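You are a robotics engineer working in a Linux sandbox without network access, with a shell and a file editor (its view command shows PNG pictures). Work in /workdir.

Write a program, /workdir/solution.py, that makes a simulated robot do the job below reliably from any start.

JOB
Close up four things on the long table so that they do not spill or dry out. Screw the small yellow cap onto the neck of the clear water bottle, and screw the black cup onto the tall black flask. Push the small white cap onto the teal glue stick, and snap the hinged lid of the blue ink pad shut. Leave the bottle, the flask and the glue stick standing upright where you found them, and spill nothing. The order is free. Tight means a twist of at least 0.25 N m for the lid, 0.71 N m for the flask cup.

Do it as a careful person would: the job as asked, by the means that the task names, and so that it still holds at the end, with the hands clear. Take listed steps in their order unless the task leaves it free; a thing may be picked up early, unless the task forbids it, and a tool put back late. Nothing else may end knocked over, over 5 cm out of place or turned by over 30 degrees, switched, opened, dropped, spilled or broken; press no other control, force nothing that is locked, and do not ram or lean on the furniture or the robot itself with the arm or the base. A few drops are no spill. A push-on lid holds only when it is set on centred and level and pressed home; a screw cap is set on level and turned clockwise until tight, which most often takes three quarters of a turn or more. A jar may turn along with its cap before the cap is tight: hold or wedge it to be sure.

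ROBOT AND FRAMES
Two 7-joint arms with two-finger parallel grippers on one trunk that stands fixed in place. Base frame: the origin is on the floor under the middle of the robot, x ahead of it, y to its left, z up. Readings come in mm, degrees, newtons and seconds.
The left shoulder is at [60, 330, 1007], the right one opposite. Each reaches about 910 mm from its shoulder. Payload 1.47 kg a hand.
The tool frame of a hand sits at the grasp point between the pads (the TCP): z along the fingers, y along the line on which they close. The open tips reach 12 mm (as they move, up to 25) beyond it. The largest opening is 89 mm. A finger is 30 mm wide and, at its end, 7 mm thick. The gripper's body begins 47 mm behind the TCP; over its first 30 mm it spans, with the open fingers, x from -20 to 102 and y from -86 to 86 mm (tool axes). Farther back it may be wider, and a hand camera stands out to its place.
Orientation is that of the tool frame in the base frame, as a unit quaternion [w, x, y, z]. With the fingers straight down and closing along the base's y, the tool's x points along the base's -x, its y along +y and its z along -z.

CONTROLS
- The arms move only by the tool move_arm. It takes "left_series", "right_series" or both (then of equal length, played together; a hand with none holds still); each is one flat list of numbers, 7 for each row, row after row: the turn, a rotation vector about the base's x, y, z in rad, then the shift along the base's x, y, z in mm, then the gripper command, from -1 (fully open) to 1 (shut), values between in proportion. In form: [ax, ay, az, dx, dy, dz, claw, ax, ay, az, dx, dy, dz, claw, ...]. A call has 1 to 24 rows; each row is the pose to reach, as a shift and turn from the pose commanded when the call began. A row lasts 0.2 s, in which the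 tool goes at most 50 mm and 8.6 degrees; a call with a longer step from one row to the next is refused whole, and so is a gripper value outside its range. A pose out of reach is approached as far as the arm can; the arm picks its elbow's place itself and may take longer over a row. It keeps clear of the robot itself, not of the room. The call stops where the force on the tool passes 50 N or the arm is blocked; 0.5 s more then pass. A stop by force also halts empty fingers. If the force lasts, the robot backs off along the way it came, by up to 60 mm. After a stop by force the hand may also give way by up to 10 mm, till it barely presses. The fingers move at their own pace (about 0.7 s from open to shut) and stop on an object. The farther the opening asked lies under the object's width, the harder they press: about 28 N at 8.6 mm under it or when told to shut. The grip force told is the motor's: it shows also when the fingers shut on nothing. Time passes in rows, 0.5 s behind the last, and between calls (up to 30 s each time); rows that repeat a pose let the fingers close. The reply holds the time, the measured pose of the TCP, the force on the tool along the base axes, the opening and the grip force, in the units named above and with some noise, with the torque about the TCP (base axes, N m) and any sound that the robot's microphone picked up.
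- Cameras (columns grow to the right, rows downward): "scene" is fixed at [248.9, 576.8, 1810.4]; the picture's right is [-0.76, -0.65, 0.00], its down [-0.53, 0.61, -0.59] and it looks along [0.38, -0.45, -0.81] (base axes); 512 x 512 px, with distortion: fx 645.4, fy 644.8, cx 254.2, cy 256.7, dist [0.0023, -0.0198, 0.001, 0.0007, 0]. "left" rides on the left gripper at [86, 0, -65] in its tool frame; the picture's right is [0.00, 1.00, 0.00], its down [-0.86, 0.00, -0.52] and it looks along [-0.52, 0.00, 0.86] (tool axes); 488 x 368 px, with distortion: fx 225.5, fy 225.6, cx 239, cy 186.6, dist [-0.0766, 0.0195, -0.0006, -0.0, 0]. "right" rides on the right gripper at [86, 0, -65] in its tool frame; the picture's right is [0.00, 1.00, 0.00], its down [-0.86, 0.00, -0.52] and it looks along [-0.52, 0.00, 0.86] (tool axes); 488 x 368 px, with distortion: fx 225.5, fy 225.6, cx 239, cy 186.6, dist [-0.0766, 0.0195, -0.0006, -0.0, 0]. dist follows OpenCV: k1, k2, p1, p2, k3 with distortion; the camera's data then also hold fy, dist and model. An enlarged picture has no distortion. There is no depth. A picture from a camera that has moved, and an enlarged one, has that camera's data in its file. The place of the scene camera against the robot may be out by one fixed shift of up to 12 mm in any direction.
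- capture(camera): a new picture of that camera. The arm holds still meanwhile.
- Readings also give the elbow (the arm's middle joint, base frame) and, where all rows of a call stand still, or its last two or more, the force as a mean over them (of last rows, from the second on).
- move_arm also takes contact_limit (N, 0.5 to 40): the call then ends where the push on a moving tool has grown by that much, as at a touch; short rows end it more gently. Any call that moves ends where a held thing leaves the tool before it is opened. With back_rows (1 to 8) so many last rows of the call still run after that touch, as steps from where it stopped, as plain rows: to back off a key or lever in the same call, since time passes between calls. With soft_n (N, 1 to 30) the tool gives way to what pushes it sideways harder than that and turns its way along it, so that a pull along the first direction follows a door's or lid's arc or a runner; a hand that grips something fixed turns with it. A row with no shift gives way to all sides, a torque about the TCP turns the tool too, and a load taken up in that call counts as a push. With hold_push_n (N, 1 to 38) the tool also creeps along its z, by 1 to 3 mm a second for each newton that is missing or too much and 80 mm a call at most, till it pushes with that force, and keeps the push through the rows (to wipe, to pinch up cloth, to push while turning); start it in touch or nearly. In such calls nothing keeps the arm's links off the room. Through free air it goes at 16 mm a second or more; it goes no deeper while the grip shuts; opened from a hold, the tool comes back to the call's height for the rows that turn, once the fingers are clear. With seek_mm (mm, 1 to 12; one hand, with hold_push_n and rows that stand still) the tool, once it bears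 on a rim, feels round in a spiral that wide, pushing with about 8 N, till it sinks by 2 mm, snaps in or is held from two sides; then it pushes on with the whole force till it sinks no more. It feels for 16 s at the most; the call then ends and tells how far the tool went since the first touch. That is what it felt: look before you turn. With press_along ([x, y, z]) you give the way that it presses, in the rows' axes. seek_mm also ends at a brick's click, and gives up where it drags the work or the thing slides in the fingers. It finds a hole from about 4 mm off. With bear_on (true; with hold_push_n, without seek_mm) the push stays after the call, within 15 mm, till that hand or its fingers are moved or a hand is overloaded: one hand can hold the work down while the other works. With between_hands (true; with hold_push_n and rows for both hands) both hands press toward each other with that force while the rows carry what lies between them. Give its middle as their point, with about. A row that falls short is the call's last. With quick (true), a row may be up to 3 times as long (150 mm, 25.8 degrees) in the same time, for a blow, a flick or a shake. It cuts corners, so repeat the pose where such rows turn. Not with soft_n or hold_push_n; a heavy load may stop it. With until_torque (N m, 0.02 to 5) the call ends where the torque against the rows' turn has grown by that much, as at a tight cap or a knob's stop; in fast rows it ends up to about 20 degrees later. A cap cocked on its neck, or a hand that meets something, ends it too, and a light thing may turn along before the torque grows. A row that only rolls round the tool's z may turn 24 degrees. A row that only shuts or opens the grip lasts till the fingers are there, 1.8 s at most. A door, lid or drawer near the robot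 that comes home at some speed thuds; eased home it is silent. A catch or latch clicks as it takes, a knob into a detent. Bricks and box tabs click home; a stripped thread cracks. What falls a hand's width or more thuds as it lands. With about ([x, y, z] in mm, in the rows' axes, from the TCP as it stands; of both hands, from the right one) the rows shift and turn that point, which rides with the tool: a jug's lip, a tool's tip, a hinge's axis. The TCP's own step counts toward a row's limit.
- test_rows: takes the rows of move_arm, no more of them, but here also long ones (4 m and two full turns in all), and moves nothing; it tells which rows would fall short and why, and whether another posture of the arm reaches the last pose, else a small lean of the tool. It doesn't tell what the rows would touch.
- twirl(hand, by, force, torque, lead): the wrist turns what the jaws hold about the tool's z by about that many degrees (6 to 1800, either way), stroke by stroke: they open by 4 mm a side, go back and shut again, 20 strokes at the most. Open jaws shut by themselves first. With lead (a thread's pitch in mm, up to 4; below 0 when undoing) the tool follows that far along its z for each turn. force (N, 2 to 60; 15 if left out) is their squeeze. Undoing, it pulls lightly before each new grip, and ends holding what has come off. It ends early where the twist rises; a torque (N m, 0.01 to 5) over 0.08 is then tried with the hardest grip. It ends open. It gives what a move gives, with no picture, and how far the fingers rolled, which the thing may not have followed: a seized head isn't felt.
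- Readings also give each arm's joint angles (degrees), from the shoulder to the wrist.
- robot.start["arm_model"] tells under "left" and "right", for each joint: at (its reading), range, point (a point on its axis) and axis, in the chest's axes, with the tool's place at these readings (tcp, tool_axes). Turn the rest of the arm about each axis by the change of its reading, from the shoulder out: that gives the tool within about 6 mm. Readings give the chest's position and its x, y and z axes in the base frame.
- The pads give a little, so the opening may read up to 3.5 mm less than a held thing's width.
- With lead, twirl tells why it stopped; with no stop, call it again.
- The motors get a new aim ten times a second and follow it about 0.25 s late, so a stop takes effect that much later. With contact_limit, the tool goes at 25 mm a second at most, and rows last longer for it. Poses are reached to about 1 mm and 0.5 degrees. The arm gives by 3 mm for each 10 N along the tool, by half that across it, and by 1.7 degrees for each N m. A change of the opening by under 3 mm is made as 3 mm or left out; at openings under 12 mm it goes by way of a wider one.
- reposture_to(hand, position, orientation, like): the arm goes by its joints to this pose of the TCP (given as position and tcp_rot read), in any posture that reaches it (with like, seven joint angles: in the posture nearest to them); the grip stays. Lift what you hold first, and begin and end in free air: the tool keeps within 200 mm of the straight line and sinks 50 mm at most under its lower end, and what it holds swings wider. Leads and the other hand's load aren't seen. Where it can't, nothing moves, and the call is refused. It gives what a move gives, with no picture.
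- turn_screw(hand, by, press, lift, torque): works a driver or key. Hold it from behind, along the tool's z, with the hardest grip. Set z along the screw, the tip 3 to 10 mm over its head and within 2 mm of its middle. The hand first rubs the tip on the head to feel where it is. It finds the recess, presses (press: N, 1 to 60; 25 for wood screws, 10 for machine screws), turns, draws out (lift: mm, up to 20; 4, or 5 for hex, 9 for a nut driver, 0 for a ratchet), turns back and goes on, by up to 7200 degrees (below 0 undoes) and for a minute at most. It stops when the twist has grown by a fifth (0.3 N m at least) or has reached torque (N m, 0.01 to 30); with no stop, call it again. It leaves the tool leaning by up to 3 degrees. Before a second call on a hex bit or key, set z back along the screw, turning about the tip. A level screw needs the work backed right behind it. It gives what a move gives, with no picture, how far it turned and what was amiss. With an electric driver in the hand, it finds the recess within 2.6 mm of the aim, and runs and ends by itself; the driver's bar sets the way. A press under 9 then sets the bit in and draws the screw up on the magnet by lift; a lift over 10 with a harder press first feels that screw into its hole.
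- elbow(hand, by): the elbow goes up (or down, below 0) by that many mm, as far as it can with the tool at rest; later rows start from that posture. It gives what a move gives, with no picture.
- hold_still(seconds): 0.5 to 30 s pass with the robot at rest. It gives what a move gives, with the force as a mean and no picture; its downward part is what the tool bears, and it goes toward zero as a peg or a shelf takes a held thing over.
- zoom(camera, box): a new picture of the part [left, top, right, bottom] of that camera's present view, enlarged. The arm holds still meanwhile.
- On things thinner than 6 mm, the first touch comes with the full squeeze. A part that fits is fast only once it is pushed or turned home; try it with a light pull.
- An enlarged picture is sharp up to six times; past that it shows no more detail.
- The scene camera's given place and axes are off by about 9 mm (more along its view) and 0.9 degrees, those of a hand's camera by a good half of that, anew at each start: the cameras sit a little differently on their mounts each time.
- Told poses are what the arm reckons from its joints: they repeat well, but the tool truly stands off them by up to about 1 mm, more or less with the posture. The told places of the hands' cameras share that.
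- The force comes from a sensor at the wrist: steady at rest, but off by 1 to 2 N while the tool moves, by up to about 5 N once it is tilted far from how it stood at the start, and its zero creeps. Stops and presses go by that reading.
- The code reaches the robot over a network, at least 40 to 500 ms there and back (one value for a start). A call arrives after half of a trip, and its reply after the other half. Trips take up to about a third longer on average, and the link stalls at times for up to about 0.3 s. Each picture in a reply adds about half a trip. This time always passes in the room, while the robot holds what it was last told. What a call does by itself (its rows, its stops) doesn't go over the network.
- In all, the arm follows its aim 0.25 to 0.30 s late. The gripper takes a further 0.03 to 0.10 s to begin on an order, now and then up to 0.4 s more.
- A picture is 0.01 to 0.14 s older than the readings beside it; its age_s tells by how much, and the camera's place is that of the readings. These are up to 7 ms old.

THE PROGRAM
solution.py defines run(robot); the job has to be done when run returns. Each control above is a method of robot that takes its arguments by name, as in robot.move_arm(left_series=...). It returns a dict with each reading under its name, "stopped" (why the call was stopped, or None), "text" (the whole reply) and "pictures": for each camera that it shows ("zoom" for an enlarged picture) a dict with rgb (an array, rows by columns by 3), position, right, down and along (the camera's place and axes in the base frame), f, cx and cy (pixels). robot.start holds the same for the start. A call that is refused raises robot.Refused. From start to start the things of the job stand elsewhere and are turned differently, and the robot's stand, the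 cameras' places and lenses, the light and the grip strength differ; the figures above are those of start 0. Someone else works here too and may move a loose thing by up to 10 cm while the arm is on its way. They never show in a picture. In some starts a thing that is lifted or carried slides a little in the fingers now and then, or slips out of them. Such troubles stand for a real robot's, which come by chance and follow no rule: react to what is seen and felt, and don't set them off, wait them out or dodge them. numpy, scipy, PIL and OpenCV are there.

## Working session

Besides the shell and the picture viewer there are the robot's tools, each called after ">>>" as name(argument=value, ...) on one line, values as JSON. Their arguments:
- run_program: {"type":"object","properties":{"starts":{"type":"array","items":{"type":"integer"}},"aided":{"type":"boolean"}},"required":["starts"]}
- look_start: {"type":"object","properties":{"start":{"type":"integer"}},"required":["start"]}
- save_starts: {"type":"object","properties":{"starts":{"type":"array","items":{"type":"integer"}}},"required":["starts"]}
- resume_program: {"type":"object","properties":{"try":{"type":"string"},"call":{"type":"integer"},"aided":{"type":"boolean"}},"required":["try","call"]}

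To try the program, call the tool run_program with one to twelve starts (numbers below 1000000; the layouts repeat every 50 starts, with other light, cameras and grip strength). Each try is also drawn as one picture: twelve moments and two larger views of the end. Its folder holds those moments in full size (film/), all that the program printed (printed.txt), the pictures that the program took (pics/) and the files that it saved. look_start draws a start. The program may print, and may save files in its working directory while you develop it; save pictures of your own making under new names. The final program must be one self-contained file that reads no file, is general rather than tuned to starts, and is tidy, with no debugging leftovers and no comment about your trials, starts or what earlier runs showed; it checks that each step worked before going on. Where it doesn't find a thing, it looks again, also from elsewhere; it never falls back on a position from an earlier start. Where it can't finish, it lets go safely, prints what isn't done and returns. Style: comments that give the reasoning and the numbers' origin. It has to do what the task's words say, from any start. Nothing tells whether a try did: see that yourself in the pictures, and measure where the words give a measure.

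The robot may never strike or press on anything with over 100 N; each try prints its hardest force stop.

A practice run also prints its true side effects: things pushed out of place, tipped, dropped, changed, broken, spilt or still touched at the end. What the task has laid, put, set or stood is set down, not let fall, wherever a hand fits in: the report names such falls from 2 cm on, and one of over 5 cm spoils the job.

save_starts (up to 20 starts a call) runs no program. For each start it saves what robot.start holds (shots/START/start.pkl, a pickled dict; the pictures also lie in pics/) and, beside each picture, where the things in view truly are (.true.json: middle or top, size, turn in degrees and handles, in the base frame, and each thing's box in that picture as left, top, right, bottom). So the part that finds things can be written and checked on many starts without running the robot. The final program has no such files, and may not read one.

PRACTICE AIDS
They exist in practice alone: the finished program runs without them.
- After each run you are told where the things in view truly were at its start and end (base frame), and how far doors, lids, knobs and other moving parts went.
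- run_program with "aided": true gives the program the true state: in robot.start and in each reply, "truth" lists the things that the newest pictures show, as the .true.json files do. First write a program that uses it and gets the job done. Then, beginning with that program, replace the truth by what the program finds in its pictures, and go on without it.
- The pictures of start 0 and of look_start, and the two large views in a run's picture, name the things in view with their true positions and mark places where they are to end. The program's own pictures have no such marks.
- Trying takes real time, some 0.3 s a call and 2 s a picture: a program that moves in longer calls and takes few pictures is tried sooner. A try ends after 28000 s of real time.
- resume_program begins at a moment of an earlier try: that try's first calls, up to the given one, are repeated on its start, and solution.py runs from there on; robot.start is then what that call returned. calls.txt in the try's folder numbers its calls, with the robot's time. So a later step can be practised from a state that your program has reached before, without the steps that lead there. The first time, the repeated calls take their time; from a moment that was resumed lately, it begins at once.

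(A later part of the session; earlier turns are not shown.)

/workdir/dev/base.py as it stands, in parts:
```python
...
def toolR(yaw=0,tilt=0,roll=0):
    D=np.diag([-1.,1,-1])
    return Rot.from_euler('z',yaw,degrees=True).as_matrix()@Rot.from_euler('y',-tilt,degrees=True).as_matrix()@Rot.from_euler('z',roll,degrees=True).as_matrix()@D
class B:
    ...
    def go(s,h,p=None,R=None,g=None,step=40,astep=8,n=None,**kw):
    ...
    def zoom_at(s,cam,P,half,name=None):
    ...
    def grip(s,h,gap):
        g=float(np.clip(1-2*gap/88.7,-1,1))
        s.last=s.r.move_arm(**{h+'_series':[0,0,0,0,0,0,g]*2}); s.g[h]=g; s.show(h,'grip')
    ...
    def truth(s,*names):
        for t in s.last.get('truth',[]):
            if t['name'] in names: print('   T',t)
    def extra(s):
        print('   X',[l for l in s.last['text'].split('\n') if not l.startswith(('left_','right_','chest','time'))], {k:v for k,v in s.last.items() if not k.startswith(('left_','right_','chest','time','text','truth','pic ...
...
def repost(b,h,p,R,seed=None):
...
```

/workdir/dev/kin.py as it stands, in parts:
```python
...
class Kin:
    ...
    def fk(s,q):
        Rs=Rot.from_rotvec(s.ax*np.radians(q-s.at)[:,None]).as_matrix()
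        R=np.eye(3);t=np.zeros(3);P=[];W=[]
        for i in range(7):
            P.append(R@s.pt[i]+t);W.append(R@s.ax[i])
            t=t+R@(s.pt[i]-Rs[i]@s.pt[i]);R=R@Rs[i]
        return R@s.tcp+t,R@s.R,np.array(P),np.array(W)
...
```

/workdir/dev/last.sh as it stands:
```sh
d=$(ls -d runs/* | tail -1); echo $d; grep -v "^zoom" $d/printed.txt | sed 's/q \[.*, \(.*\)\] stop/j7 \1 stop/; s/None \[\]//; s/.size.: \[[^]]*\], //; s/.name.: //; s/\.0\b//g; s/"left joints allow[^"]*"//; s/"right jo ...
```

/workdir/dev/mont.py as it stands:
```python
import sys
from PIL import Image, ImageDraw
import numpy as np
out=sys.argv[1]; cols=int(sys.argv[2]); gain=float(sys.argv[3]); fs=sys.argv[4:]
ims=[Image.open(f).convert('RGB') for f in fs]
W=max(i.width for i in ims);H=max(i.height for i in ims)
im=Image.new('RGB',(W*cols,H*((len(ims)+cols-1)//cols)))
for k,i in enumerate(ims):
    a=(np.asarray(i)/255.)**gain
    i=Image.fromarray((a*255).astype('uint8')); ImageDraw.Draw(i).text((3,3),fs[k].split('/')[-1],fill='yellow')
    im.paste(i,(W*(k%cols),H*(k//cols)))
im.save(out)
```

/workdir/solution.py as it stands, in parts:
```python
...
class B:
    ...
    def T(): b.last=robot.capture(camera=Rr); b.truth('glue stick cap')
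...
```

```bash
cd /workdir; sed -e 's/V.append((R,np.array(c\[.position.\]),ray@R));.*/V.append((R,p+R@[86,0,-65],ray@R))/' -e '/^pickle.dump/,$d' dev/cal0.py > /tmp/c1.py; python /tmp/c1.py; python - <<'E'
import pickle,numpy as np,sys
sys.path.insert(0,'dev')
from kin import Kin
from scipy.spatial.transform import Rotation as Rot
for s in range(0,50,7):
    st=pickle.load(open(f'shots/{s}/start.pkl','rb'))
    for h in('left','right'):
        c=st['pictures'][h]; k=Kin(st,h); p,R,_,_=k.fk(np.array(st[h+'_joint angles']))
        C=np.array([c['right'],c['down'],c['along']]).T
        M=np.array([[0,1,0],[-.8558,0,-.5173],[-.5173,0,.8558]]).T; Rc=C@M.T
        print(s,h,st[h+'_position'],'fk-tcp',(p-st[h+'_position']).round(1),'cam-tcp',(c['position']-Rc@[86,0,-65]-st[h+'_position']).round(1), np.degrees(Rot.from_matrix(Rc@R.T).as_rotvec()).round(2))
st=pickle.load(open(f'shots/0/start.pkl','rb')); print(st['text'][:3000]); print(st['arm_model']['left'])
E
```

```text
[-4.51  0.88  5.69] [0.348 0.122 0.019] [650.92 469.27  15.27 731.94] 0.4121459994353081
0 left [359.9, 596.5, 1186.0] fk-tcp [-0.2  0.4  0.1] cam-tcp [-1.2 -0.3 -0.8] [-0.01 -0.04 -0.09]
0 right [363.4, -146.9, 1159.7] fk-tcp [0.1 0.3 0.6] cam-tcp [-0.3 -0.4 -0.4] [-0.09  0.07  0.02]
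7 left [358.2, 158.6, 1184.5] fk-tcp [-0.2 -0.3  0.7] cam-tcp [-0.  -1.3 -0.9] [0.05 0.07 0.1 ]
7 right [376.2, -109.6, 1192.4] fk-tcp [ 0.  -0.5  0.2] cam-tcp [ 0.3  0.1 -0.4] [0.04 0.07 0.09]
14 left [325.4, 630.6, 1138.9] fk-tcp [ 0.3 -0.4 -0.6] cam-tcp [-2.6 -0.6 -2.6] [ 0.03 -0.15  0.01]
14 right [372.0, -122.2, 1171.3] fk-tcp [-0.  -0.2  0.1] cam-tcp [-0.1  0.3  0. ] [ 0.06 -0.03 -0.02]
21 left [371.3, 125.5, 1160.2] fk-tcp [-0.3 -0.4 -0.3] cam-tcp [ 0.3 -0.8 -1.2] [-0.01 -0.04 -0.01]
21 right [345.0, -185.0, 1145.3] fk-tcp [ 0.6 -0.2  0.3] cam-tcp [ 0.3  0.5 -0.5] [-0.    0.02  0.08]
28 left [345.1, 186.2, 1118.3] fk-tcp [-0.6  0.2 -0.4] cam-tcp [ 0.1  1.  -1. ] [-0.04 -0.08 -0.02]
28 right [358.1, -159.3, 1110.1] fk-tcp [-0.7 -0.3  0. ] cam-tcp [-0.8  0.1 -0.4] [ 0.01  0.02 -0.01]
35 left [313.3, 640.6, 1176.4] fk-tcp [ 0.2 -0.6  0.3] cam-tcp [-0.8 -1.6 -1.1] [-0.04  0.02 -0.08]
35 right [369.5, -130.2, 1190.0] fk-tcp [ 0.2 -0.3  0.2] cam-tcp [ 0.3 -0.1 -0.4] [ 0.03 -0.03 -0.03]
42 left [337.6, 197.6, 1144.8] fk-tcp [-0.   0.1 -0.1] cam-tcp [ 1.3  0.9 -1.2] [ 0.08  0.05 -0.09]
42 right [370.1, -127.5, 1180.7] fk-tcp [-0.1  0.3 -0.3] cam-tcp [-0.3  0.8 -0.8] [ 0.13  0.   -0.07]
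49 left [362.3, 148.6, 1187.3] fk-tcp [-0.2  0.1  0.1] cam-tcp [-1.2  0.3 -1. ] [ 0.06 -0.04 -0.1 ]
49 right [369.8, -129.5, 1177.5] fk-tcp [-0.4 -0.1  0.1] cam-tcp [-0.5 -0.4 -0.3] [ 0.06 -0.05 -0.12]
time: 0.0
left_position: [359.9, 596.5, 1186.0]
left_tcp_rot: [0.0, 0.0, 1.0, -0.001]
left_wrist_force: [0.0, 0.0, 0.0]
left_wrist_torque: [0.0, 0.0, 0.0]
left_finger_gap: 88.7
left_finger_force: 0.1
left_joint angles: [-33.7, -10.5, -6.8, 91.7, -1.2, 98.8, 139.5]
left_elbow: [54.9, 334.0, 1304.8]
right_position: [363.4, -146.9, 1159.7]
right_tcp_rot: [0.0, 0.001, 1.0, 0.0]
right_wrist_force: [0.0, 0.0, 0.0]
right_wrist_torque: [0.0, 0.0, 0.0]
right_finger_gap: 88.7
right_finger_force: 0.0
right_joint angles: [57.4, -22.7, -19.2, 105.8, -7.3, 95.6, -141.1]
right_elbow: [38.0, -395.9, 1296.1]
chest position: [0.1, 0.1, 1006.9]
chest axes: [[1.0, -0.0002, 0.0], [0.0002, 1.0, 0.0], [0.0, 0.0, 1.0]]
{'at': [-33.67, -10.51, -6.77, 91.73, -1.18, 98.77, 139.48], 'range': [[-175.0, 175.0], [-116.0, 118.0], [-175.0, 175.0], [-3.0, 181.0], [-175.0, 175.0], [-95.0, 178.0], [-175.0, 175.0]], 'point': [[60.0, 330.0, 0.0], [60.0, 330.0, 0.0], [15.5, 300.4, 288.1], [54.7, 333.9, 297.6], [302.1, 547.5, 426.0], [302.1, 547.5, 426.0], [359.9, 596.7, 328.9]], 'axis': [[0.0, 0.0, -1.0], [-0.5543, 0.8323, 0.0], [0.1518, 0.1011, -0.9832], [-0.647, 0.7622, -0.0215], [-0.7515, -0.6422, -0.1513], [-0.6495, 0.7603, -0.0012], [0.0001, 0.0017, 1.0]], 'slides': [False, False, False, False, False, False, False], 'tcp': [359.9, 596.5, 179.1], 'tool_axes': [[-1.0, 0.0003, 0.0001], [0.0003, 1.0, -0.0017], [-0.0001, -0.0017, -1.0]]}
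```

```bash
cd /workdir; cat > dev/cal1.py <<'E'
import pickle,numpy as np,cv2
from scipy.spatial.transform import Rotation as Rot
from scipy.ndimage import map_coordinates
L=pickle.load(open('runs/011_start0/log.pkl','rb')); x=pickle.load(open('dev/cal0.pkl','rb'))
M=np.array([[0,1,0],[-.8558,0,-.5173],[-.5173,0,.8558]]).T
Rm=Rot.from_rotvec(x[3:6]).as_matrix()@M; o=np.array([86,0,-65])+x[:3]
E={16:dict(outer=[(505,157),(430,260)],outer2=[(405,298),(250,528)],tip=[(525,136),(562,136)],end=[(603,172),(645,296)],far=[(640,355),(512,672)],near=[(575,172),(392,478)],inner=[(545,165),(335,515)]),
   15:dict(outer=[(466,165),(535,270)],outer2=[(562,305),(700,530)],tip=[(410,143),(450,143)],end=[(372,175),(326,305)],far=[(332,365),(455,680)],near=[(398,178),(572,490)],inner=[(425,172),(632,525)])}
for i,es in E.items():
    c=L[i][1]['pictures']['zoom']; g=cv2.GaussianBlur(c['rgb'].astype('float32'),(0,0),0.7); sg=-1 if i==16 else 1
    for n,(a,b) in es.items():
        a=(np.array(a)-.5)/2;b=(np.array(b)-.5)/2; t=np.linspace(0,1,30)[:,None]; P=a+(b-a)*t; d=(b-a)/np.linalg.norm(b-a); nn=np.array([-d[1],d[0]])
        best=(0,)
        for s0 in np.arange(-2,2,.1):
            for s1 in np.arange(-2,2,.1):
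                Q=P+nn*(s0+(s1-s0)*t); v=0
                for ch in range(3): v=v+(map_coordinates(g[...,ch],(Q+nn*.7).T[::-1],order=1)-map_coordinates(g[...,ch],(Q-nn*.7).T[::-1],order=1))
                v=abs(v.mean())
                if v>best[0]: best=(v,Q)
        Q=best[1][[0,-1]]; ray=np.c_[(Q[:,0]-c['cx'])/c['f'],(Q[:,1]-c['cy'])/c['f'],[1,1]]@Rm.T
        if n in('end','far','near'): P=o+ray*((sg*44.4-o[1])/ray[:,1])[:,None]
        else: P=o+ray*((16-o[0])/ray[:,0])[:,None]
        print(i,n,round(best[0],1),P.round(2).tolist())
E
python dev/cal1.py
```

```text
16 outer 5.7 [[16.0, -50.67, 4.72], [16.0, -50.68, -7.47]]
16 outer2 7.4 [[16.0, -50.55, -11.23], [16.0, -50.64, -28.51]]
16 tip 94.8 [[16.0, -49.78, 7.42], [16.0, -46.17, 7.42]]
16 end 56.5 [[9.2, -44.4, 9.33], [-10.41, -44.4, 9.43]]
16 far 37.9 [[-15.31, -44.4, 5.34], [-15.45, -44.4, -24.48]]
16 near 40.6 [[13.74, -44.4, 4.83], [13.76, -44.4, -24.29]]
16 inner 51.7 [[16.0, -45.72, 3.28], [16.0, -45.69, -27.68]]
15 outer 3.0 [[16.0, 50.28, 4.64], [16.0, 50.29, -7.42]]
15 outer2 1.7 [[16.0, 50.46, -10.92], [16.0, 49.62, -28.02]]
15 tip 23.9 [[16.0, 45.9, 7.54], [16.0, 49.74, 7.44]]
15 end 47.9 [[9.13, 44.4, 9.92], [-11.76, 44.4, 10.07]]
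15 far 31.3 [[-16.0, 44.4, 5.3], [-16.01, 44.4, -24.3]]
15 near 30.8 [[13.29, 44.4, 5.24], [13.39, 44.4, -24.17]]
15 inner 36.7 [[16.0, 45.44, 3.35], [16.0, 45.42, -27.74]]
```

```bash
cd /workdir; ls runs/011_start0/pics | head -12; cat runs/011_start0/pics/004_zoom.json; echo; ls runs/011_start0; python - <<'E'
import json
for s in (44,4,24,1):
    T={}
    for c in ['scene','right','left']:
        for t in json.load(open(f'shots/{s}/pics/000_{c}.true.json'))['things']:
            T.setdefault(t['name'],t)
    print(s,{k:v.get('pivot',v['centre'])[:2] for k,v in T.items()})
E
du -sh runs; df -h . | tail -1
```

```text
000_left.json
000_left.png
000_right.json
000_right.png
000_scene.json
000_scene.png
004_zoom.json
004_zoom.png
006_zoom.json
006_zoom.png
009_zoom.json
009_zoom.png
{"position": [574.7, 512.5, 964.6], "right": [0.4989, 0.8666, 0.0009], "down": [0.7433, -0.4285, 0.5137], "along": [0.4455, -0.2557, -0.858], "f": 1297.9, "cx": 246.7, "cy": 450.5, "age_s": 0.041}
calls.txt
film
film.png
log.pkl
pics
printed.txt
solution.py
44 {'water bottle': [585.0, 261.0], 'vacuum flask': [584.0, -206.0], 'glue stick': [669.0, 65.0], 'ink pad lid': [706.0, -60.0]}
4 {'water bottle': [732.0, 170.0], 'vacuum flask': [805.0, -288.0], 'glue stick': [606.0, -10.0], 'ink pad lid': [656.0, -110.0], 'kitchen scale tare button': [564.0, 710.0], 'kitchen scale': [650.0, 765.0]}
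24 {'water bottle': [545.0, 204.0], 'vacuum flask': [476.0, -222.0], 'glue stick': [339.0, 225.0], 'ink pad lid': [406.0, -110.0], 'glue stick cap': [330.0, 110.0]}
1 {'water bottle': [675.0, 373.0], 'vacuum flask': [682.0, -214.0], 'glue stick': [643.0, 133.0], 'ink pad lid': [556.0, -60.0], 'kitchen scale tare button': [464.0, 760.0]}
90M	runs
/dev/vda        252G  1.6G   80G   2% /
```

```bash
cd /workdir; cat dev/kin.py dev/base.py > solution.py; cat >> solution.py <<'E'
def run(robot):
    b=B(robot); L='left'; Z=np.array([0,0,1.])
    def T(*n): r=robot.capture(camera=L); [print('   T',t) for t in r['truth'] if t['name'] in n]
    r=robot.test_rows(left_series=[0,0,0,0,0,50,-1]); print({k:v for k,v in r.items() if k!='truth'})
    r=robot.test_rows(left_series=[0,0,0,100,0,0,-1,0,0,0,700,0,0,-1]); print({k:v for k,v in r.items() if k!='truth'})
    R=toolR(-60,0,180)
    repost(b,L,[580,110,1080],R)
    b.go(L,[580,110,820],g=0); b.zoom_at(L,[580,110,735],40,'wcap')
    b.go(L,[580,110,755],step=20); b.grip(L,0); b.zoom_at(L,[580,110,735],35,'held0'); T('glue stick cap')
    b.go(L,[580,110,870],step=20); b.zoom_at(L,[580,110,850],35,'held1'); T('glue stick cap')
    b.go(L,np.array([606,-10,870])-R[:,0]*55,step=20); b.zoom_at(L,[606,-10,790],45,'glue'); T('glue stick cap','glue stick')
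    b.go(L,[606,-10,850],step=20); b.go(L,[606,-10,850]); b.zoom_at(L,[606,-10,810],45,'over')
    for i in range(30):
        b.go(L,b.p[L]-Z*(2 if i>1 else 5),n=1); print(b.last.get('heard')); b.truth('glue stick cap')
        if b.last['left_wrist_force'][2]>32: break
    T('glue stick','glue stick cap'); b.zoom_at(L,[606,-10,800],45,'on')
    b.go(L,b.p[L]+Z*8,n=2); b.go(L,b.p[L]+Z*4,n=2); b.grip(L,50); b.go(L,[606,-10,900]); b.zoom_at(L,[606,-10,790],45,'done'); T('glue stick','glue stick cap')
    b.go(L,[560,100,1080],g=0)
    R=toolR(-13,35,180); repost(b,L,np.array([732,170,925])-R[:,2]*170,R)
    b.go(L,np.array([732,170,925])-R[:,2]*70); b.zoom_at(L,[732,170,920],40,'neck')
    b.go(L,[732,170,930],step=15); b.grip(L,0); b.zoom_at(L,[732,170,920],40,'neckheld'); T('water bottle')
    b.go(L,[732,170,942],step=4); T('water bottle')
    b.go(L,[600,230,942],step=12); T('water bottle')
    b.go(L,[600,230,920],step=3,contact_limit=4); b.extra(); T('water bottle')
    b.grip(L,50); b.go(L,b.p[L]-R[:,2]*80); T('water bottle')
    pickle.dump(b.log,open('log.pkl','wb'))
    print(' '*3000)
E
```

```text
(no output)
```

>>> run_program(starts=[4], aided=true)

```text
start 4: the program ran to its end; ended at 84 s after 68 calls; force stops 0; side effects: none; picture: runs/014_start4/film.png
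truly, at the start (base frame, mm): water bottle middle [732.0, 170.0, 826.0], turned -33.0 degrees; vacuum flask middle [805.0, -288.0, 846.0], turned -7.0 degrees; glue stick middle [606.0, -10.0, 764.0], turned -75.0 degrees; ink pad lid middle [667.0, -110.0, 764.0], turned to 100.0 degrees (shut 0.0, open 174.0); kitchen scale tare button middle [564.0, 710.0, 739.0], slid to -0.0 (shut 0.0, open 2.0); kitchen scale middle [650.0, 765.0, 729.0], turned -90.0 degrees
truly, at the end (base frame, mm): water bottle middle [601.0, 229.0, 826.0], turned -32.0 degrees; vacuum flask middle [805.0, -288.0, 846.0], turned -7.0 degrees; glue stick middle [611.0, -13.0, 764.0], turned -77.0 degrees; ink pad lid middle [667.0, -110.0, 764.0], turned to 100.0 degrees (shut 0.0, open 174.0); lid middle [600.0, 370.0, 726.0], turned -90.0 degrees; glue stick cap middle [611.0, -13.0, 803.0], turned -93.0 degrees; ink pad middle [620.0, -110.0, 725.0], turned -90.0 degrees
truly, parts that move: ink pad lid turns from 0 (shut) to 174 (open) degrees: 100 at the start, 100 to 100 on the way, 100 at the end; kitchen scale tare button slides from 0 (shut) to 2 (open) mm: -0 at the start, -0 to -0 on the way, -0 at the end
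```

```bash
cd /workdir; bash dev/last.sh 700 | head -3; bash dev/last.sh 200 | tail -n +4 | grep -v "^None" | sed 's/go left //' ; P=runs/014_start4/pics; python dev/mont.py dev/m.png 3 0.6 $P/*zoom.png
```

```text
runs/014_start4
{'stopped': None, 'text': 'every row is in reach', 'every row is in reach': '', 'pictures': {}}
{'stopped': None, 'text': 'left hand would fall short: row 2 (row 2: the arm is stretched; short by 551 mm and 0 degrees; no clear posture reaches the last pose from here)', 'left hand would fall short': 'row 2 (row 2: the arm is stretched; short by 551 mm and 0 degrees; no clear posture reaches the last pose from here)', 'pictures': {}}
like [ 23.  18.  -0.  75.   0.  87. -37.]
repost left t 5.3 p [580.1, 110.3, 1079.7] F [0.3, 0.1, 0.3] T [-0.01, 0.05, -0.01] gap 88.9 0 j7 -37.1 stop 
t 7.9 p [579.9, 110.4, 819.7] F [0.1, 0, 0] T [-0.01, 0.01, -0.01] gap 44.4 0.1 j7 -36.6 stop 
t 10.3 p [580.7, 109.6, 755.9] F [-0.2, -0.3, 0.1] T [0.04, -0.02, 0] gap 44.8 0.1 j7 -36.4 stop 
grip left t 11.8 p [579.9, 109.7, 754.8] F [-0.2, 0.1, -0.2] T [-0.01, -0.03, 0] gap 24.5 27.6 j7 -36.3 stop 
   T {'glue stick cap', 'centre': [580, 110, 735], 'yaw': -90, 'tilt': 0, 'foot_top_z': [720, 749]}
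t 15.1 p [579.7, 110.2, 869.2] F [0.1, -0.1, -0.3] T [0.01, 0.02, 0] gap 24.5 27.5 j7 -36.4 stop 
   T {'glue stick cap', 'centre': [580, 110, 849], 'yaw': -90, 'tilt': 0, 'foot_top_z': [835, 864]}
t 18.1 p [578.5, 37.7, 869.8] F [0.1, -0.1, -0.2] T [0, 0.01, 0] gap 24.5 27.9 j7 -30.1 stop 
   T {'glue stick', 'centre': [606, -10, 764], 'yaw': -75, 'tilt': 0, 'foot_top_z': [720, 809]}
   T {'glue stick cap', 'centre': [578, 38, 850], 'yaw': -90, 'tilt': 0, 'foot_top_z': [835, 864]}
t 20.7 p [605.8, -10.4, 850] F [0.2, 0.1, -0.1] T [-0.04, 0.02, 0.01] gap 24.5 27.7 j7 -27.3 stop 
t 21.8 p [605.6, -9.9, 849.7] F [0, 0, -0.1] T [0, 0, 0] gap 24.5 27.4 j7 -27.3 stop 
t 23.5 p [605.9, -10.1, 845.2] F [0, -0.1, 0] T [0.02, 0, 0] gap 24.5 28 j7 -27.3 stop 
   T {'glue stick cap', 'centre': [605, -10, 825], 'yaw': -90, 'tilt': 0, 'foot_top_z': [810, 839]}
t 24.6 p [606.1, -10.5, 839.8] F [0.2, -0.2, -0.3] T [0.02, 0.02, 0.01] gap 24.5 28.4 j7 -27.3 stop 
   T {'glue stick cap', 'centre': [606, -10, 819], 'yaw': -90, 'tilt': 0, 'foot_top_z': [805, 834]}
t 25.8 p [606, -10.3, 837.9] F [0.1, -0.1, -0.1] T [0.01, 0.01, 0] gap 24.5 27.8 j7 -27.3 stop 
   T {'glue stick cap', 'centre': [606, -10, 818], 'yaw': -90, 'tilt': 0, 'foot_top_z': [803, 832]}
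t 26.9 p [606.1, -10.2, 836.1] F [0, 0, -0.1] T [0, 0, 0] gap 24.5 27.7 j7 -27.3 stop 
   T {'glue stick cap', 'centre': [606, -10, 816], 'yaw': -90, 'tilt': 0, 'foot_top_z': [801, 830]}
t 28 p [605.9, -10.4, 833.9] F [-0.1, -0.1, -0.1] T [0.01, -0.01, 0] gap 24.5 28 j7 -27.3 stop 
   T {'glue stick cap', 'centre': [606, -10, 814], 'yaw': -90, 'tilt': 0, 'foot_top_z': [799, 828]}
t 29.2 p [606.1, -10.2, 832.2] F [0, 0, 0] T [0, -0.01, 0] gap 24.5 27.9 j7 -27.3 stop 
   T {'glue stick cap', 'centre': [606, -10, 812], 'yaw': -90, 'tilt': 0, 'foot_top_z': [797, 826]}
t 30.3 p [606, -10.4, 830.1] F [0.2, 0, 0] T [0, 0.02, 0] gap 24.5 28.4 j7 -27.3 stop 
   T {'glue stick cap', 'centre': [606, -10, 810], 'yaw': -90, 'tilt': 0, 'foot_top_z': [795, 824]}
t 31.4 p [606.1, -9.8, 827.9] F [0, -0.1, -0.3] T [0.01, -0.01, 0] gap 24.5 27.7 j7 -27.3 stop 
   T {'glue stick cap', 'centre': [606, -10, 808], 'yaw': -90, 'tilt': 0, 'foot_top_z': [793, 822]}
t 32.5 p [606.1, -10.3, 825.7] F [0, -0.1, -0.2] T [0, 0, 0] gap 24.5 27.4 j7 -27.3 stop 
   T {'glue stick cap', 'centre': [606, -10, 805], 'yaw': -90, 'tilt': 0, 'foot_top_z': [791, 820]}
t 33.7 p [606.3, -10.3, 824.4] F [0, 0, 1] T [0, 0.02, 0] gap 24.5 28 j7 -27.2 stop 
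   T {'glue stick cap', 'centre': [606, -10, 804], 'yaw': -90, 'tilt': 0, 'foot_top_z': [789, 818]}
t 34.8 p [606.5, -10.5, 824.3] F [-0.3, 0.2, 2.9] T [0.01, 0.03, 0.01] gap 24.5 28.1 j7 -27.2 stop 
   T {'glue stick cap', 'centre': [606, -10, 804], 'yaw': -90, 'tilt': 0, 'foot_top_z': [789, 818]}
t 36 p [606.3, -10.3, 824.2] F [-0.2, 0, 5.6] T [0, 0, 0] gap 24.5 28 j7 -27.2 stop 
   T {'glue stick cap', 'centre': [606, -10, 804], 'yaw': -90, 'tilt': 0, 'foot_top_z': [789, 818]}
t 37.1 p [606.8, -10.5, 824.1] F [-1.2, 0.1, 8.3] T [0.07, 0, 0] gap 24.5 27.9 j7 -27.3 stop 
   T {'glue stick cap', 'centre': [607, -11, 804], 'yaw': -90, 'tilt': 0, 'foot_top_z': [789, 818]}
t 38.2 p [606.8, -10.7, 823.1] F [-1.7, 0.7, 9.3] T [0.13, 0.17, 0] gap 24.5 28 j7 -27.3 stop 
snap
   T {'glue stick cap', 'centre': [607, -11, 803], 'yaw': -90, 'tilt': 0, 'foot_top_z': [788, 817]}
t 39.4 p [607.1, -10.9, 823.1] F [-2.5, 1.2, 12.3] T [0.18, 0.24, 0.01] gap 24.5 28 j7 -27.2 stop 
   T {'glue stick cap', 'centre': [607, -11, 803], 'yaw': -90, 'tilt': 0, 'foot_top_z': [788, 817]}
t 40.5 p [607.9, -11.2, 822.9] F [-3.3, 1.6, 14.8] T [0.2, 0.28, 0] gap 24.5 27.8 j7 -27.2 stop 
   T {'glue stick cap', 'centre': [608, -11, 803], 'yaw': -90, 'tilt': 0, 'foot_top_z': [788, 817]}
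t 41.5 p [608, -11.3, 822.9] F [-3.1, 1.5, 16.8] T [0.19, 0.28, 0.01] gap 24.5 27.8 j7 -27.2 stop 
   T {'glue stick cap', 'centre': [608, -11, 803], 'yaw': -90, 'tilt': 0, 'foot_top_z': [788, 817]}
t 42.6 p [608.7, -11.8, 822.9] F [-3.7, 1.8, 19.6] T [0.17, 0.27, 0.01] gap 24.5 28 j7 -27.3 stop 
   T {'glue stick cap', 'centre': [608, -12, 803], 'yaw': -90, 'tilt': 0, 'foot_top_z': [788, 817]}
t 43.8 p [609.4, -12.5, 822.8] F [-3.7, 1.9, 21.8] T [0.1, 0.27, 0] gap 24.5 28.2 j7 -27.3 stop 
   T {'glue stick cap', 'centre': [609, -12, 803], 'yaw': -90, 'tilt': 1, 'foot_top_z': [788, 817]}
t 44.9 p [609.9, -12.8, 822.8] F [-4.2, 1.9, 24.3] T [0.15, 0.27, 0.01] gap 24.5 28.1 j7 -27.3 stop 
   T {'glue stick cap', 'centre': [610, -13, 803], 'yaw': -90, 'tilt': 1, 'foot_top_z': [788, 817]}
t 46 p [610.3, -12.9, 822.8] F [-3.7, 1.8, 26] T [0.1, 0.25, 0] gap 24.5 27.8 j7 -27.3 stop 
   T {'glue stick cap', 'centre': [610, -13, 803], 'yaw': -90, 'tilt': 1, 'foot_top_z': [788, 817]}
t 47.2 p [610.7, -13.3, 822.6] F [-4.1, 1.9, 28.3] T [0.1, 0.27, 0] gap 24.5 27.7 j7 -27.3 stop 
   T {'glue stick cap', 'centre': [611, -13, 803], 'yaw': -90, 'tilt': 1, 'foot_top_z': [788, 817]}
t 48.4 p [611.2, -14.1, 822.6] F [-3.9, 2.2, 29.6] T [0.12, 0.24, 0.02] gap 24.5 28.1 j7 -27.2 stop 
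   T {'glue stick cap', 'centre': [611, -14, 803], 'yaw': -91, 'tilt': 1, 'foot_top_z': [788, 817]}
t 49.5 p [612.2, -14.7, 822.3] F [-4.2, 1.8, 31.6] T [0.04, 0.22, 0] gap 24.5 28.1 j7 -27.3 stop 
   T {'glue stick cap', 'centre': [612, -15, 803], 'yaw': -91, 'tilt': 1, 'foot_top_z': [788, 817]}
t 50.6 p [612.6, -15, 821.8] F [-3.7, 1.3, 32.9] T [0.01, 0.21, 0.03] gap 24.5 27.7 j7 -27.3 stop 
   T {'glue stick cap', 'centre': [613, -15, 803], 'yaw': -91, 'tilt': 1, 'foot_top_z': [788, 818]}
   T {'glue stick', 'centre': [612, -14, 764], 'yaw': -76, 'tilt': 1, 'foot_top_z': [719, 809]}
   T {'glue stick cap', 'centre': [613, -15, 803], 'yaw': -91, 'tilt': 1, 'foot_top_z': [788, 817]}
t 53.2 p [611.9, -14.3, 821.2] F [0.7, -1.4, 21.3] T [-0.17, -0.15, 0.03] gap 24.5 28.2 j7 -27.2 stop 
t 54.5 p [611.4, -13.6, 821.2] F [1.9, -2.1, 16] T [-0.17, -0.21, 0.01] gap 24.5 27.7 j7 -27.2 stop 
grip left t 56.4 p [611.1, -13.1, 821.4] F [-0.1, -0.3, -0.1] T [0.03, -0.02, 0] gap 50.4 0 j7 -27.2 stop 
t 57.9 p [605.2, -9.7, 899.3] F [-0.1, -0.2, -0.4] T [0.02, -0.01, -0.01] gap 50.4 0 j7 -27.1 stop 
   T {'glue stick', 'centre': [611, -13, 764], 'yaw': -77, 'tilt': 0, 'foot_top_z': [720, 809]}
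   T {'glue stick cap', 'centre': [611, -13, 803], 'yaw': -93, 'tilt': 0, 'foot_top_z': [788, 817]}
t 61.3 p [559.3, 100.2, 1080.9] F [0, -0.1, 0] T [0.01, 0, 0] gap 44.4 0.1 j7 -35.1 stop 
like [ 13.  -1.   0. 117.  -1.  29.   1.]
repost left t 63.7 p [636.2, 192.1, 1064.4] F [-1, -0.1, -0.4] T [-0.04, -0.11, 0] gap 44.4 0 j7 1.4 stop 
t 65.3 p [693, 178.6, 982.2] F [-0.9, -0.2, -0.2] T [-0.02, -0.09, 0] gap 44.4 0.1 j7 1.5 stop 
t 67.9 p [732.1, 170.2, 929.9] F [-1.2, -0.1, -0.1] T [-0.03, -0.13, 0] gap 44.4 0.1 j7 1.5 stop 
grip left t 69.4 p [731.8, 170.4, 929.6] F [-1.1, 0.4, 0.1] T [-0.06, -0.13, 0] gap 28 28.2 j7 1.5 stop 
   T {'water bottle', 'centre': [732, 170, 827], 'yaw': -33, 'tilt': 0, 'foot_top_z': [720, 933]}
t 72.1 p [732.1, 170.1, 941.7] F [-1.2, -0.5, -4.5] T [0.02, -0.12, 0.02] gap 28 27.9 j7 1.5 stop 
   T {'water bottle', 'centre': [732, 170, 839], 'yaw': -33, 'tilt': 0, 'foot_top_z': [732, 945]}
t 76.3 p [599.4, 230.1, 942.1] F [-1.3, -0.2, -4.4] T [-0.01, -0.14, 0.01] gap 28 28 j7 -8.6 stop 
   T {'water bottle', 'centre': [600, 230, 839], 'yaw': -33, 'tilt': 0, 'foot_top_z': [732, 945]}
t 79.3 p [600.2, 229.5, 929.9] F [-0.5, 0.1, -2.6] T [-0.02, -0.18, 0] gap 28 27.5 j7 -9.2 stop stopped in row 7 (left hand): the force on the tool changed by as much as was asked; the command
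   X [, "stopped in row 7 (left hand): the force on the tool changed by as much as was asked; the commanded pose now lies on the row's line, as far along as the tool got"] {'stopped': "stopped in row 
   T {'water bottle', 'centre': [601, 229, 827], 'yaw': -32, 'tilt': 0, 'foot_top_z': [720, 933]}
grip left t 81.5 p [600.3, 229.5, 930] F [-1.1, 0.1, -0.3] T [-0.06, -0.13, -0.02] gap 50.4 0.1 j7 -9.2 stop 
t 83.2 p [555.2, 240.5, 995.5] F [-1.3, -0.2, -0.1] T [-0.01, -0.14, 0.01] gap 50.4 0 j7 -8.4 stop 
   T {'water bottle', 'centre': [601, 229, 826], 'yaw': -32, 'tilt': 0, 'foot_top_z': [720, 933]}
                                                                                                                                                                                                        
```

View /workdir/dev/m.png

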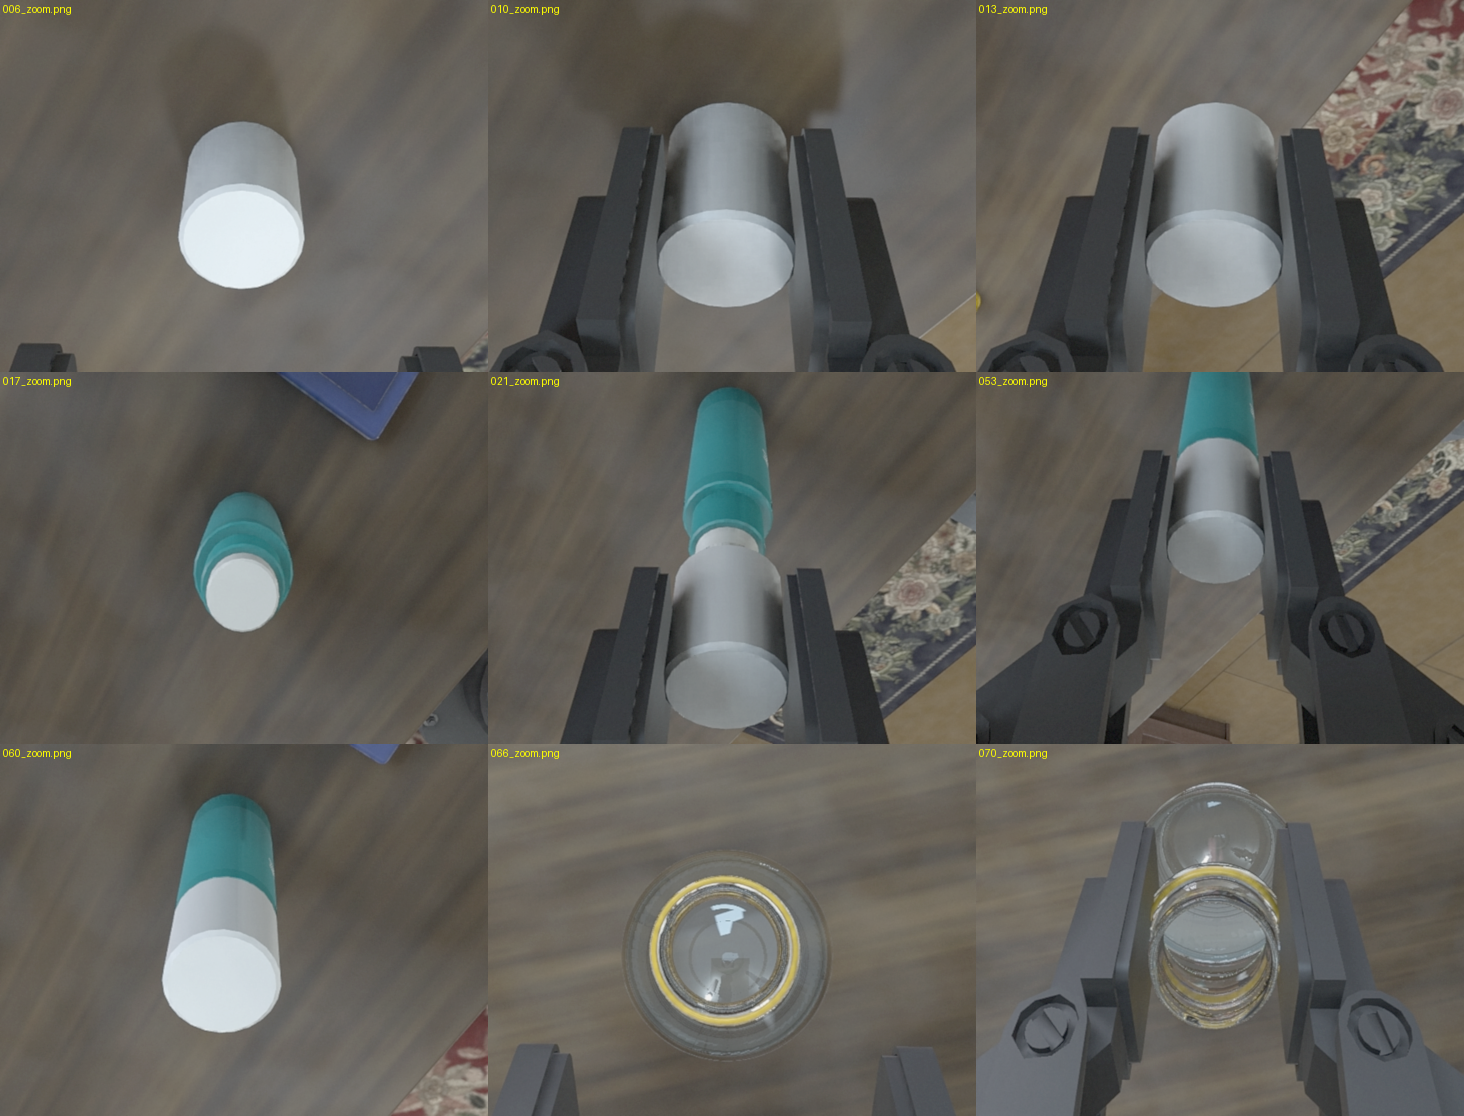

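```bash
cd /workdir; cat > dev/p1_see.py <<'E'
"""Close up the bottle, the flask, the glue stick and the ink pad."""
import itertools
from collections import namedtuple

import cv2
import numpy as np
from scipy.optimize import least_squares
from scipy.spatial import ConvexHull
from scipy.spatial.transform import Rotation

HANDS = ("left", "right")
UP = np.array([0.0, 0.0, 1.0])
TABLE = 720.0
CAMERA_AT = np.array([86.0, 0.0, -65.0])
CAMERA_AXES = np.array([[0, 1, 0], [-0.8558, 0, -0.5173], [-0.5173, 0, 0.8558]]).T


def turn(vector):
    return Rotation.from_rotvec(np.radians(vector)).as_matrix()


def unit(v):
    return v / np.linalg.norm(v, axis=-1, keepdims=True)


def ramp(value, low, high):
    return np.clip((value - low) / (high - low), 0, 1)


class View:
    def __init__(self, picture, mount):
        self.picture = picture
        told = np.array([picture["right"], picture["down"], picture["along"]]).T
        self.tool = Rotation.from_matrix(told @ CAMERA_AXES.T).as_matrix()
        self.tcp = picture["position"] - self.tool @ CAMERA_AT
        self.eye = self.tcp + self.tool @ mount[0]
        self.axes = self.tool @ mount[1]
        self.maps = {}

    def pixels(self, points):
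        p = self.picture
        local = (points - self.eye) @ self.axes
        depth = np.maximum(local[..., 2], 1.0)
        x, y = local[..., 0] / depth, local[..., 1] / depth
        if "dist" in p:
            k1, k2, p1, p2, k3 = p["dist"]
            r = x * x + y * y
            s = 1 + r * (k1 + r * (k2 + r * k3))
            x, y = (x * s + 2 * p1 * x * y + p2 * (r + 2 * x * x),
                    y * s + 2 * p2 * x * y + p1 * (r + 2 * y * y))
        return np.stack([p["cx"] + p["f"] * x, p["cy"] + p.get("fy", p["f"]) * y], -1)

    def read(self, image, pixels):
        flat = np.clip(pixels, -9, 9999).astype(np.float32)
        return cv2.remap(image, flat, None, cv2.INTER_LINEAR)

    def edge_map(self, weights, blur):
        if (weights, blur) not in self.maps:
            lab = cv2.cvtColor(self.picture["rgb"].astype(np.float32) / 255, cv2.COLOR_RGB2Lab)
            lab = cv2.GaussianBlur(lab * np.float32(weights), (0, 0), blur)
            gx, gy = (cv2.Scharr(lab, -1, *order, scale=blur / 32) for order in ((1, 0), (0, 1)))
            tensor = np.dstack([(gx * gx).sum(2), (gx * gy).sum(2), (gy * gy).sum(2)])
            size = 2 * int(2 * blur + 1) + 1
            strongest = cv2.dilate(np.sqrt(tensor[..., 0] + tensor[..., 2]), np.ones((size, size)))
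            self.maps[weights, blur] = tensor / (strongest[..., None] + 0.7) ** 2
        return self.maps[weights, blur]

    def edge_score(self, points, tangents, weights, blur):
        at = self.pixels(points)
        tx, ty = np.moveaxis(unit(self.pixels(points + 0.5 * tangents) - at + 1e-6), -1, 0)
        xx, xy, yy = np.moveaxis(self.read(self.edge_map(weights, blur), at), -1, 0)
        along = np.maximum(xx * tx * tx + 2 * xy * tx * ty + yy * ty * ty, 0)
        return (np.sqrt(np.maximum(xx + yy - along, 0)) - np.sqrt(along)).mean(-1)


def climb(score, centre, span, samples=3000):
    random = np.random.default_rng(0)
    span = np.array(span, float)
    trials = centre + span * random.uniform(-1, 1, (samples, len(span)))
    for stage in range(10):
        values = score(trials, 2.0 if stage < 3 else 1.0)
        best = trials[np.argsort(-values)[:20 if stage < 3 else 6]]
        steps = span * 0.08 * 0.68 ** stage * random.normal(size=(300, len(span)))
        trials = np.vstack([best, best[random.integers(len(best), size=300)] + steps])
    return best[0], values.max()


def finger_outline():
    edges = [((16, 50.5, -28), (16, 50.5, 5)), ((16, 46, 7.45), (16, 49.7, 7.45)),
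             ((-11, 44.4, 9.7), (9, 44.4, 9.7)), ((-15.7, 44.4, -24), (-15.7, 44.4, 5))]
    edges = np.array(edges + [np.multiply(e, (1, -1, 1)) for e in edges])
    share = np.linspace(0, 1, 10)[:, None, None]
    return ((edges[:, 0] * (1 - share) + edges[:, 1] * share).reshape(-1, 3),
            np.tile(unit(edges[:, 1] - edges[:, 0]), (10, 1)))
E
cat > dev/t_fing.py <<'E'
import sys,pickle,time; sys.path.insert(0,'dev')
from p1_see import *
P,T=finger_outline()
def fit(pics,span):
    views=[View(p,(CAMERA_AT,CAMERA_AXES)) for p in pics]
    def score(t,blur):
        Rm=turn(t[:,3:]); out=0
        pts=np.einsum('nki,nij->nkj',P-CAMERA_AT-t[:,None,:3],Rm)+CAMERA_AT
        for v in views: out=out+v.edge_score(v.tcp+pts@v.tool.T,T@v.tool.T,(1,2,2),blur*0.8)
        return out/len(views)
    return climb(score,np.zeros(6),span,12000)
if __name__=='__main__':
    X=[]
    for s in range(50):
        st=pickle.load(open(f'shots/{s}/start.pkl','rb'))
        for h in HANDS:
            t0=time.time(); x,v=fit([st['pictures'][h]],[12,12,12,0,0,1.5]); X.append(np.r_[x,v])
            if s<3 or v<.45: print(s,h,x.round(2),round(v,2),round(time.time()-t0,2))
    X=np.array(X); print(X.mean(0).round(2),X.std(0).round(2),X.min(0).round(2),X.max(0).round(2))
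E
python dev/t_fing.py
```

```text
0 left [-5.52 -0.27  5.28  0.    0.   -0.58] 0.62 1.49
0 right [1.4  6.59 8.54 0.   0.   0.4 ] 0.52 0.56
1 left [ 2.95 -0.96 -0.49  0.    0.   -0.  ] 0.64 0.53
1 right [ 0.91 -1.42  1.26  0.    0.   -0.38] 0.58 0.6
2 left [-12.09  -2.73  14.78   0.     0.    -0.71] 0.52 0.59
2 right [-3.88 -1.76  6.75  0.    0.    0.32] 0.58 0.57
3 left [ 2.3  -0.62 -8.8   0.    0.    0.57] 0.43 0.55
7 left [ 1.64 -0.98 -4.48  0.    0.    0.51] 0.45 0.49
12 left [ 3.19  3.22 -3.57  0.    0.   -0.18] 0.43 0.48
17 left [ 2.11 -0.91 -1.14  0.    0.   -0.24] 0.44 0.74
22 right [-6.8  -3.17  7.9   0.    0.   -0.85] 0.44 0.55
29 right [ 0.79  2.2  -1.47  0.    0.   -0.06] 0.43 0.52
[-0.99  0.15 -0.85  0.    0.   -0.03  0.57] [4.26 3.28 5.69 0.   0.   0.38 0.06] [-12.61  -8.96 -14.13   0.     0.    -0.85   0.43] [ 6.79  9.14 14.78  0.    0.    1.16  0.67]
```

```bash
cd /workdir; cat > dev/truth.py <<'E'
import json,numpy as np
def truth(s):
    T={}
    for c in ['scene','right','left']:
        for t in json.load(open(f'/workdir/shots/{s%50}/pics/000_{c}.true.json'))['things']:
            T.setdefault(t['name'],t)
    px,py,_=T['ink pad lid']['pivot']
    out=dict(bottle=T['water bottle']['centre'][:2],flask=T['vacuum flask']['centre'][:2],glue=T['glue stick']['centre'][:2],pad=[px-36,py],white=[px-76,py+220],yellow=[px-56,py+480])
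    for n in T:
        if 'cup' in n: out['cup']=T[n]['centre'][:2]
    return {k:np.array(v,float) for k,v in out.items()},T
E
cat > dev/t_col.py <<'E'
import sys,pickle,time; sys.path.insert(0,'dev')
from p1_see import *
from t_fing import fit
from truth import truth
import os
if not os.path.exists('dev/mounts.pkl'):
    M={}
    for s in range(50):
        st=pickle.load(open(f'shots/{s}/start.pkl','rb'))
        for h in HANDS:
            x,v=fit([st['pictures'][h]],[14,12,18,0,0,1.5]); M[s,h]=(CAMERA_AT+x[:3],turn(x[3:])@CAMERA_AXES)
    pickle.dump(M,open('dev/mounts.pkl','wb'))
M=pickle.load(open('dev/mounts.pkl','rb'))
S={}
names=set()
for s in range(50):
    st=pickle.load(open(f'shots/{s}/start.pkl','rb')); T,raw=truth(s); names|=set(raw)
    if 'cup' in T: print(s,T['cup']-T['pad'])
    for h in HANDS:
        v=View(st['pictures'][h],M[s,h]); rgb=v.picture['rgb'].astype('float32')
        pts=dict(yellow=[*T['yellow'],730],white=[*T['white'],745],glue=[*T['glue'],760],pad=[*T['pad'],731],lid=[T['pad'][0]+40,T['pad'][1],770],flask=[*T['flask'],800],table=[T['pad'][0]-80,T['pad'][1]+130,720],table2=[T['pad'][0]-20,T['pad'][1]+350,720],label=[*T['bottle'],860],green=[*T['bottle'],815])
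        for k,p in pts.items():
            u=v.pixels(np.array([[p]],float))
            if 5<u[0,0,0]<483 and 5<u[0,0,1]<225: S.setdefault(k,[]).append(v.read(rgb,u)[0,0])
print(names)
for k,a in S.items():
    a=np.array(a); n=a/a.sum(1,keepdims=True)
    f=lambda x:np.percentile(x,[10,50,90]).round(3)
    print(k,len(a),'lum',f(a.mean(1)).round(),'r-g',f(n[:,0]-n[:,1]),'g-b',f(n[:,1]-n[:,2]))
E
python dev/t_col.py
```

```text
{'kitchen scale tare button', 'lid', 'glue stick', 'vacuum flask', 'water bottle', 'ink pad lid', 'ink pad', 'glue stick cap', 'kitchen scale'}
yellow 99 lum [137. 161. 183.] r-g [0.032 0.052 0.074] g-b [0.141 0.274 0.296]
white 99 lum [190. 221. 249.] r-g [-0.032 -0.021 -0.009] g-b [-0.022 -0.012 -0.   ]
pad 90 lum [40. 50. 62.] r-g [-0.054 -0.04  -0.02 ] g-b [-0.198 -0.165 -0.118]
table 97 lum [49. 59. 68.] r-g [-0.     0.016  0.035] g-b [0.001 0.017 0.036]
table2 100 lum [49. 59. 79.] r-g [-0.026  0.024  0.046] g-b [0.003 0.029 0.053]
glue 38 lum [59. 69. 85.] r-g [-0.313 -0.299 -0.15 ] g-b [-0.038 -0.016  0.002]
lid 44 lum [35. 46. 55.] r-g [-0.101 -0.088 -0.075] g-b [-0.338 -0.306 -0.276]
flask 18 lum [20. 23. 30.] r-g [-0.04  -0.016  0.012] g-b [-0.039 -0.028 -0.007]
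green 26 lum [ 94. 114. 138.] r-g [-0.048 -0.029 -0.016] g-b [-0.025 -0.013  0.008]
label 13 lum [102. 129. 142.] r-g [-0.041 -0.027 -0.02 ] g-b [-0.025 -0.017 -0.009]
```

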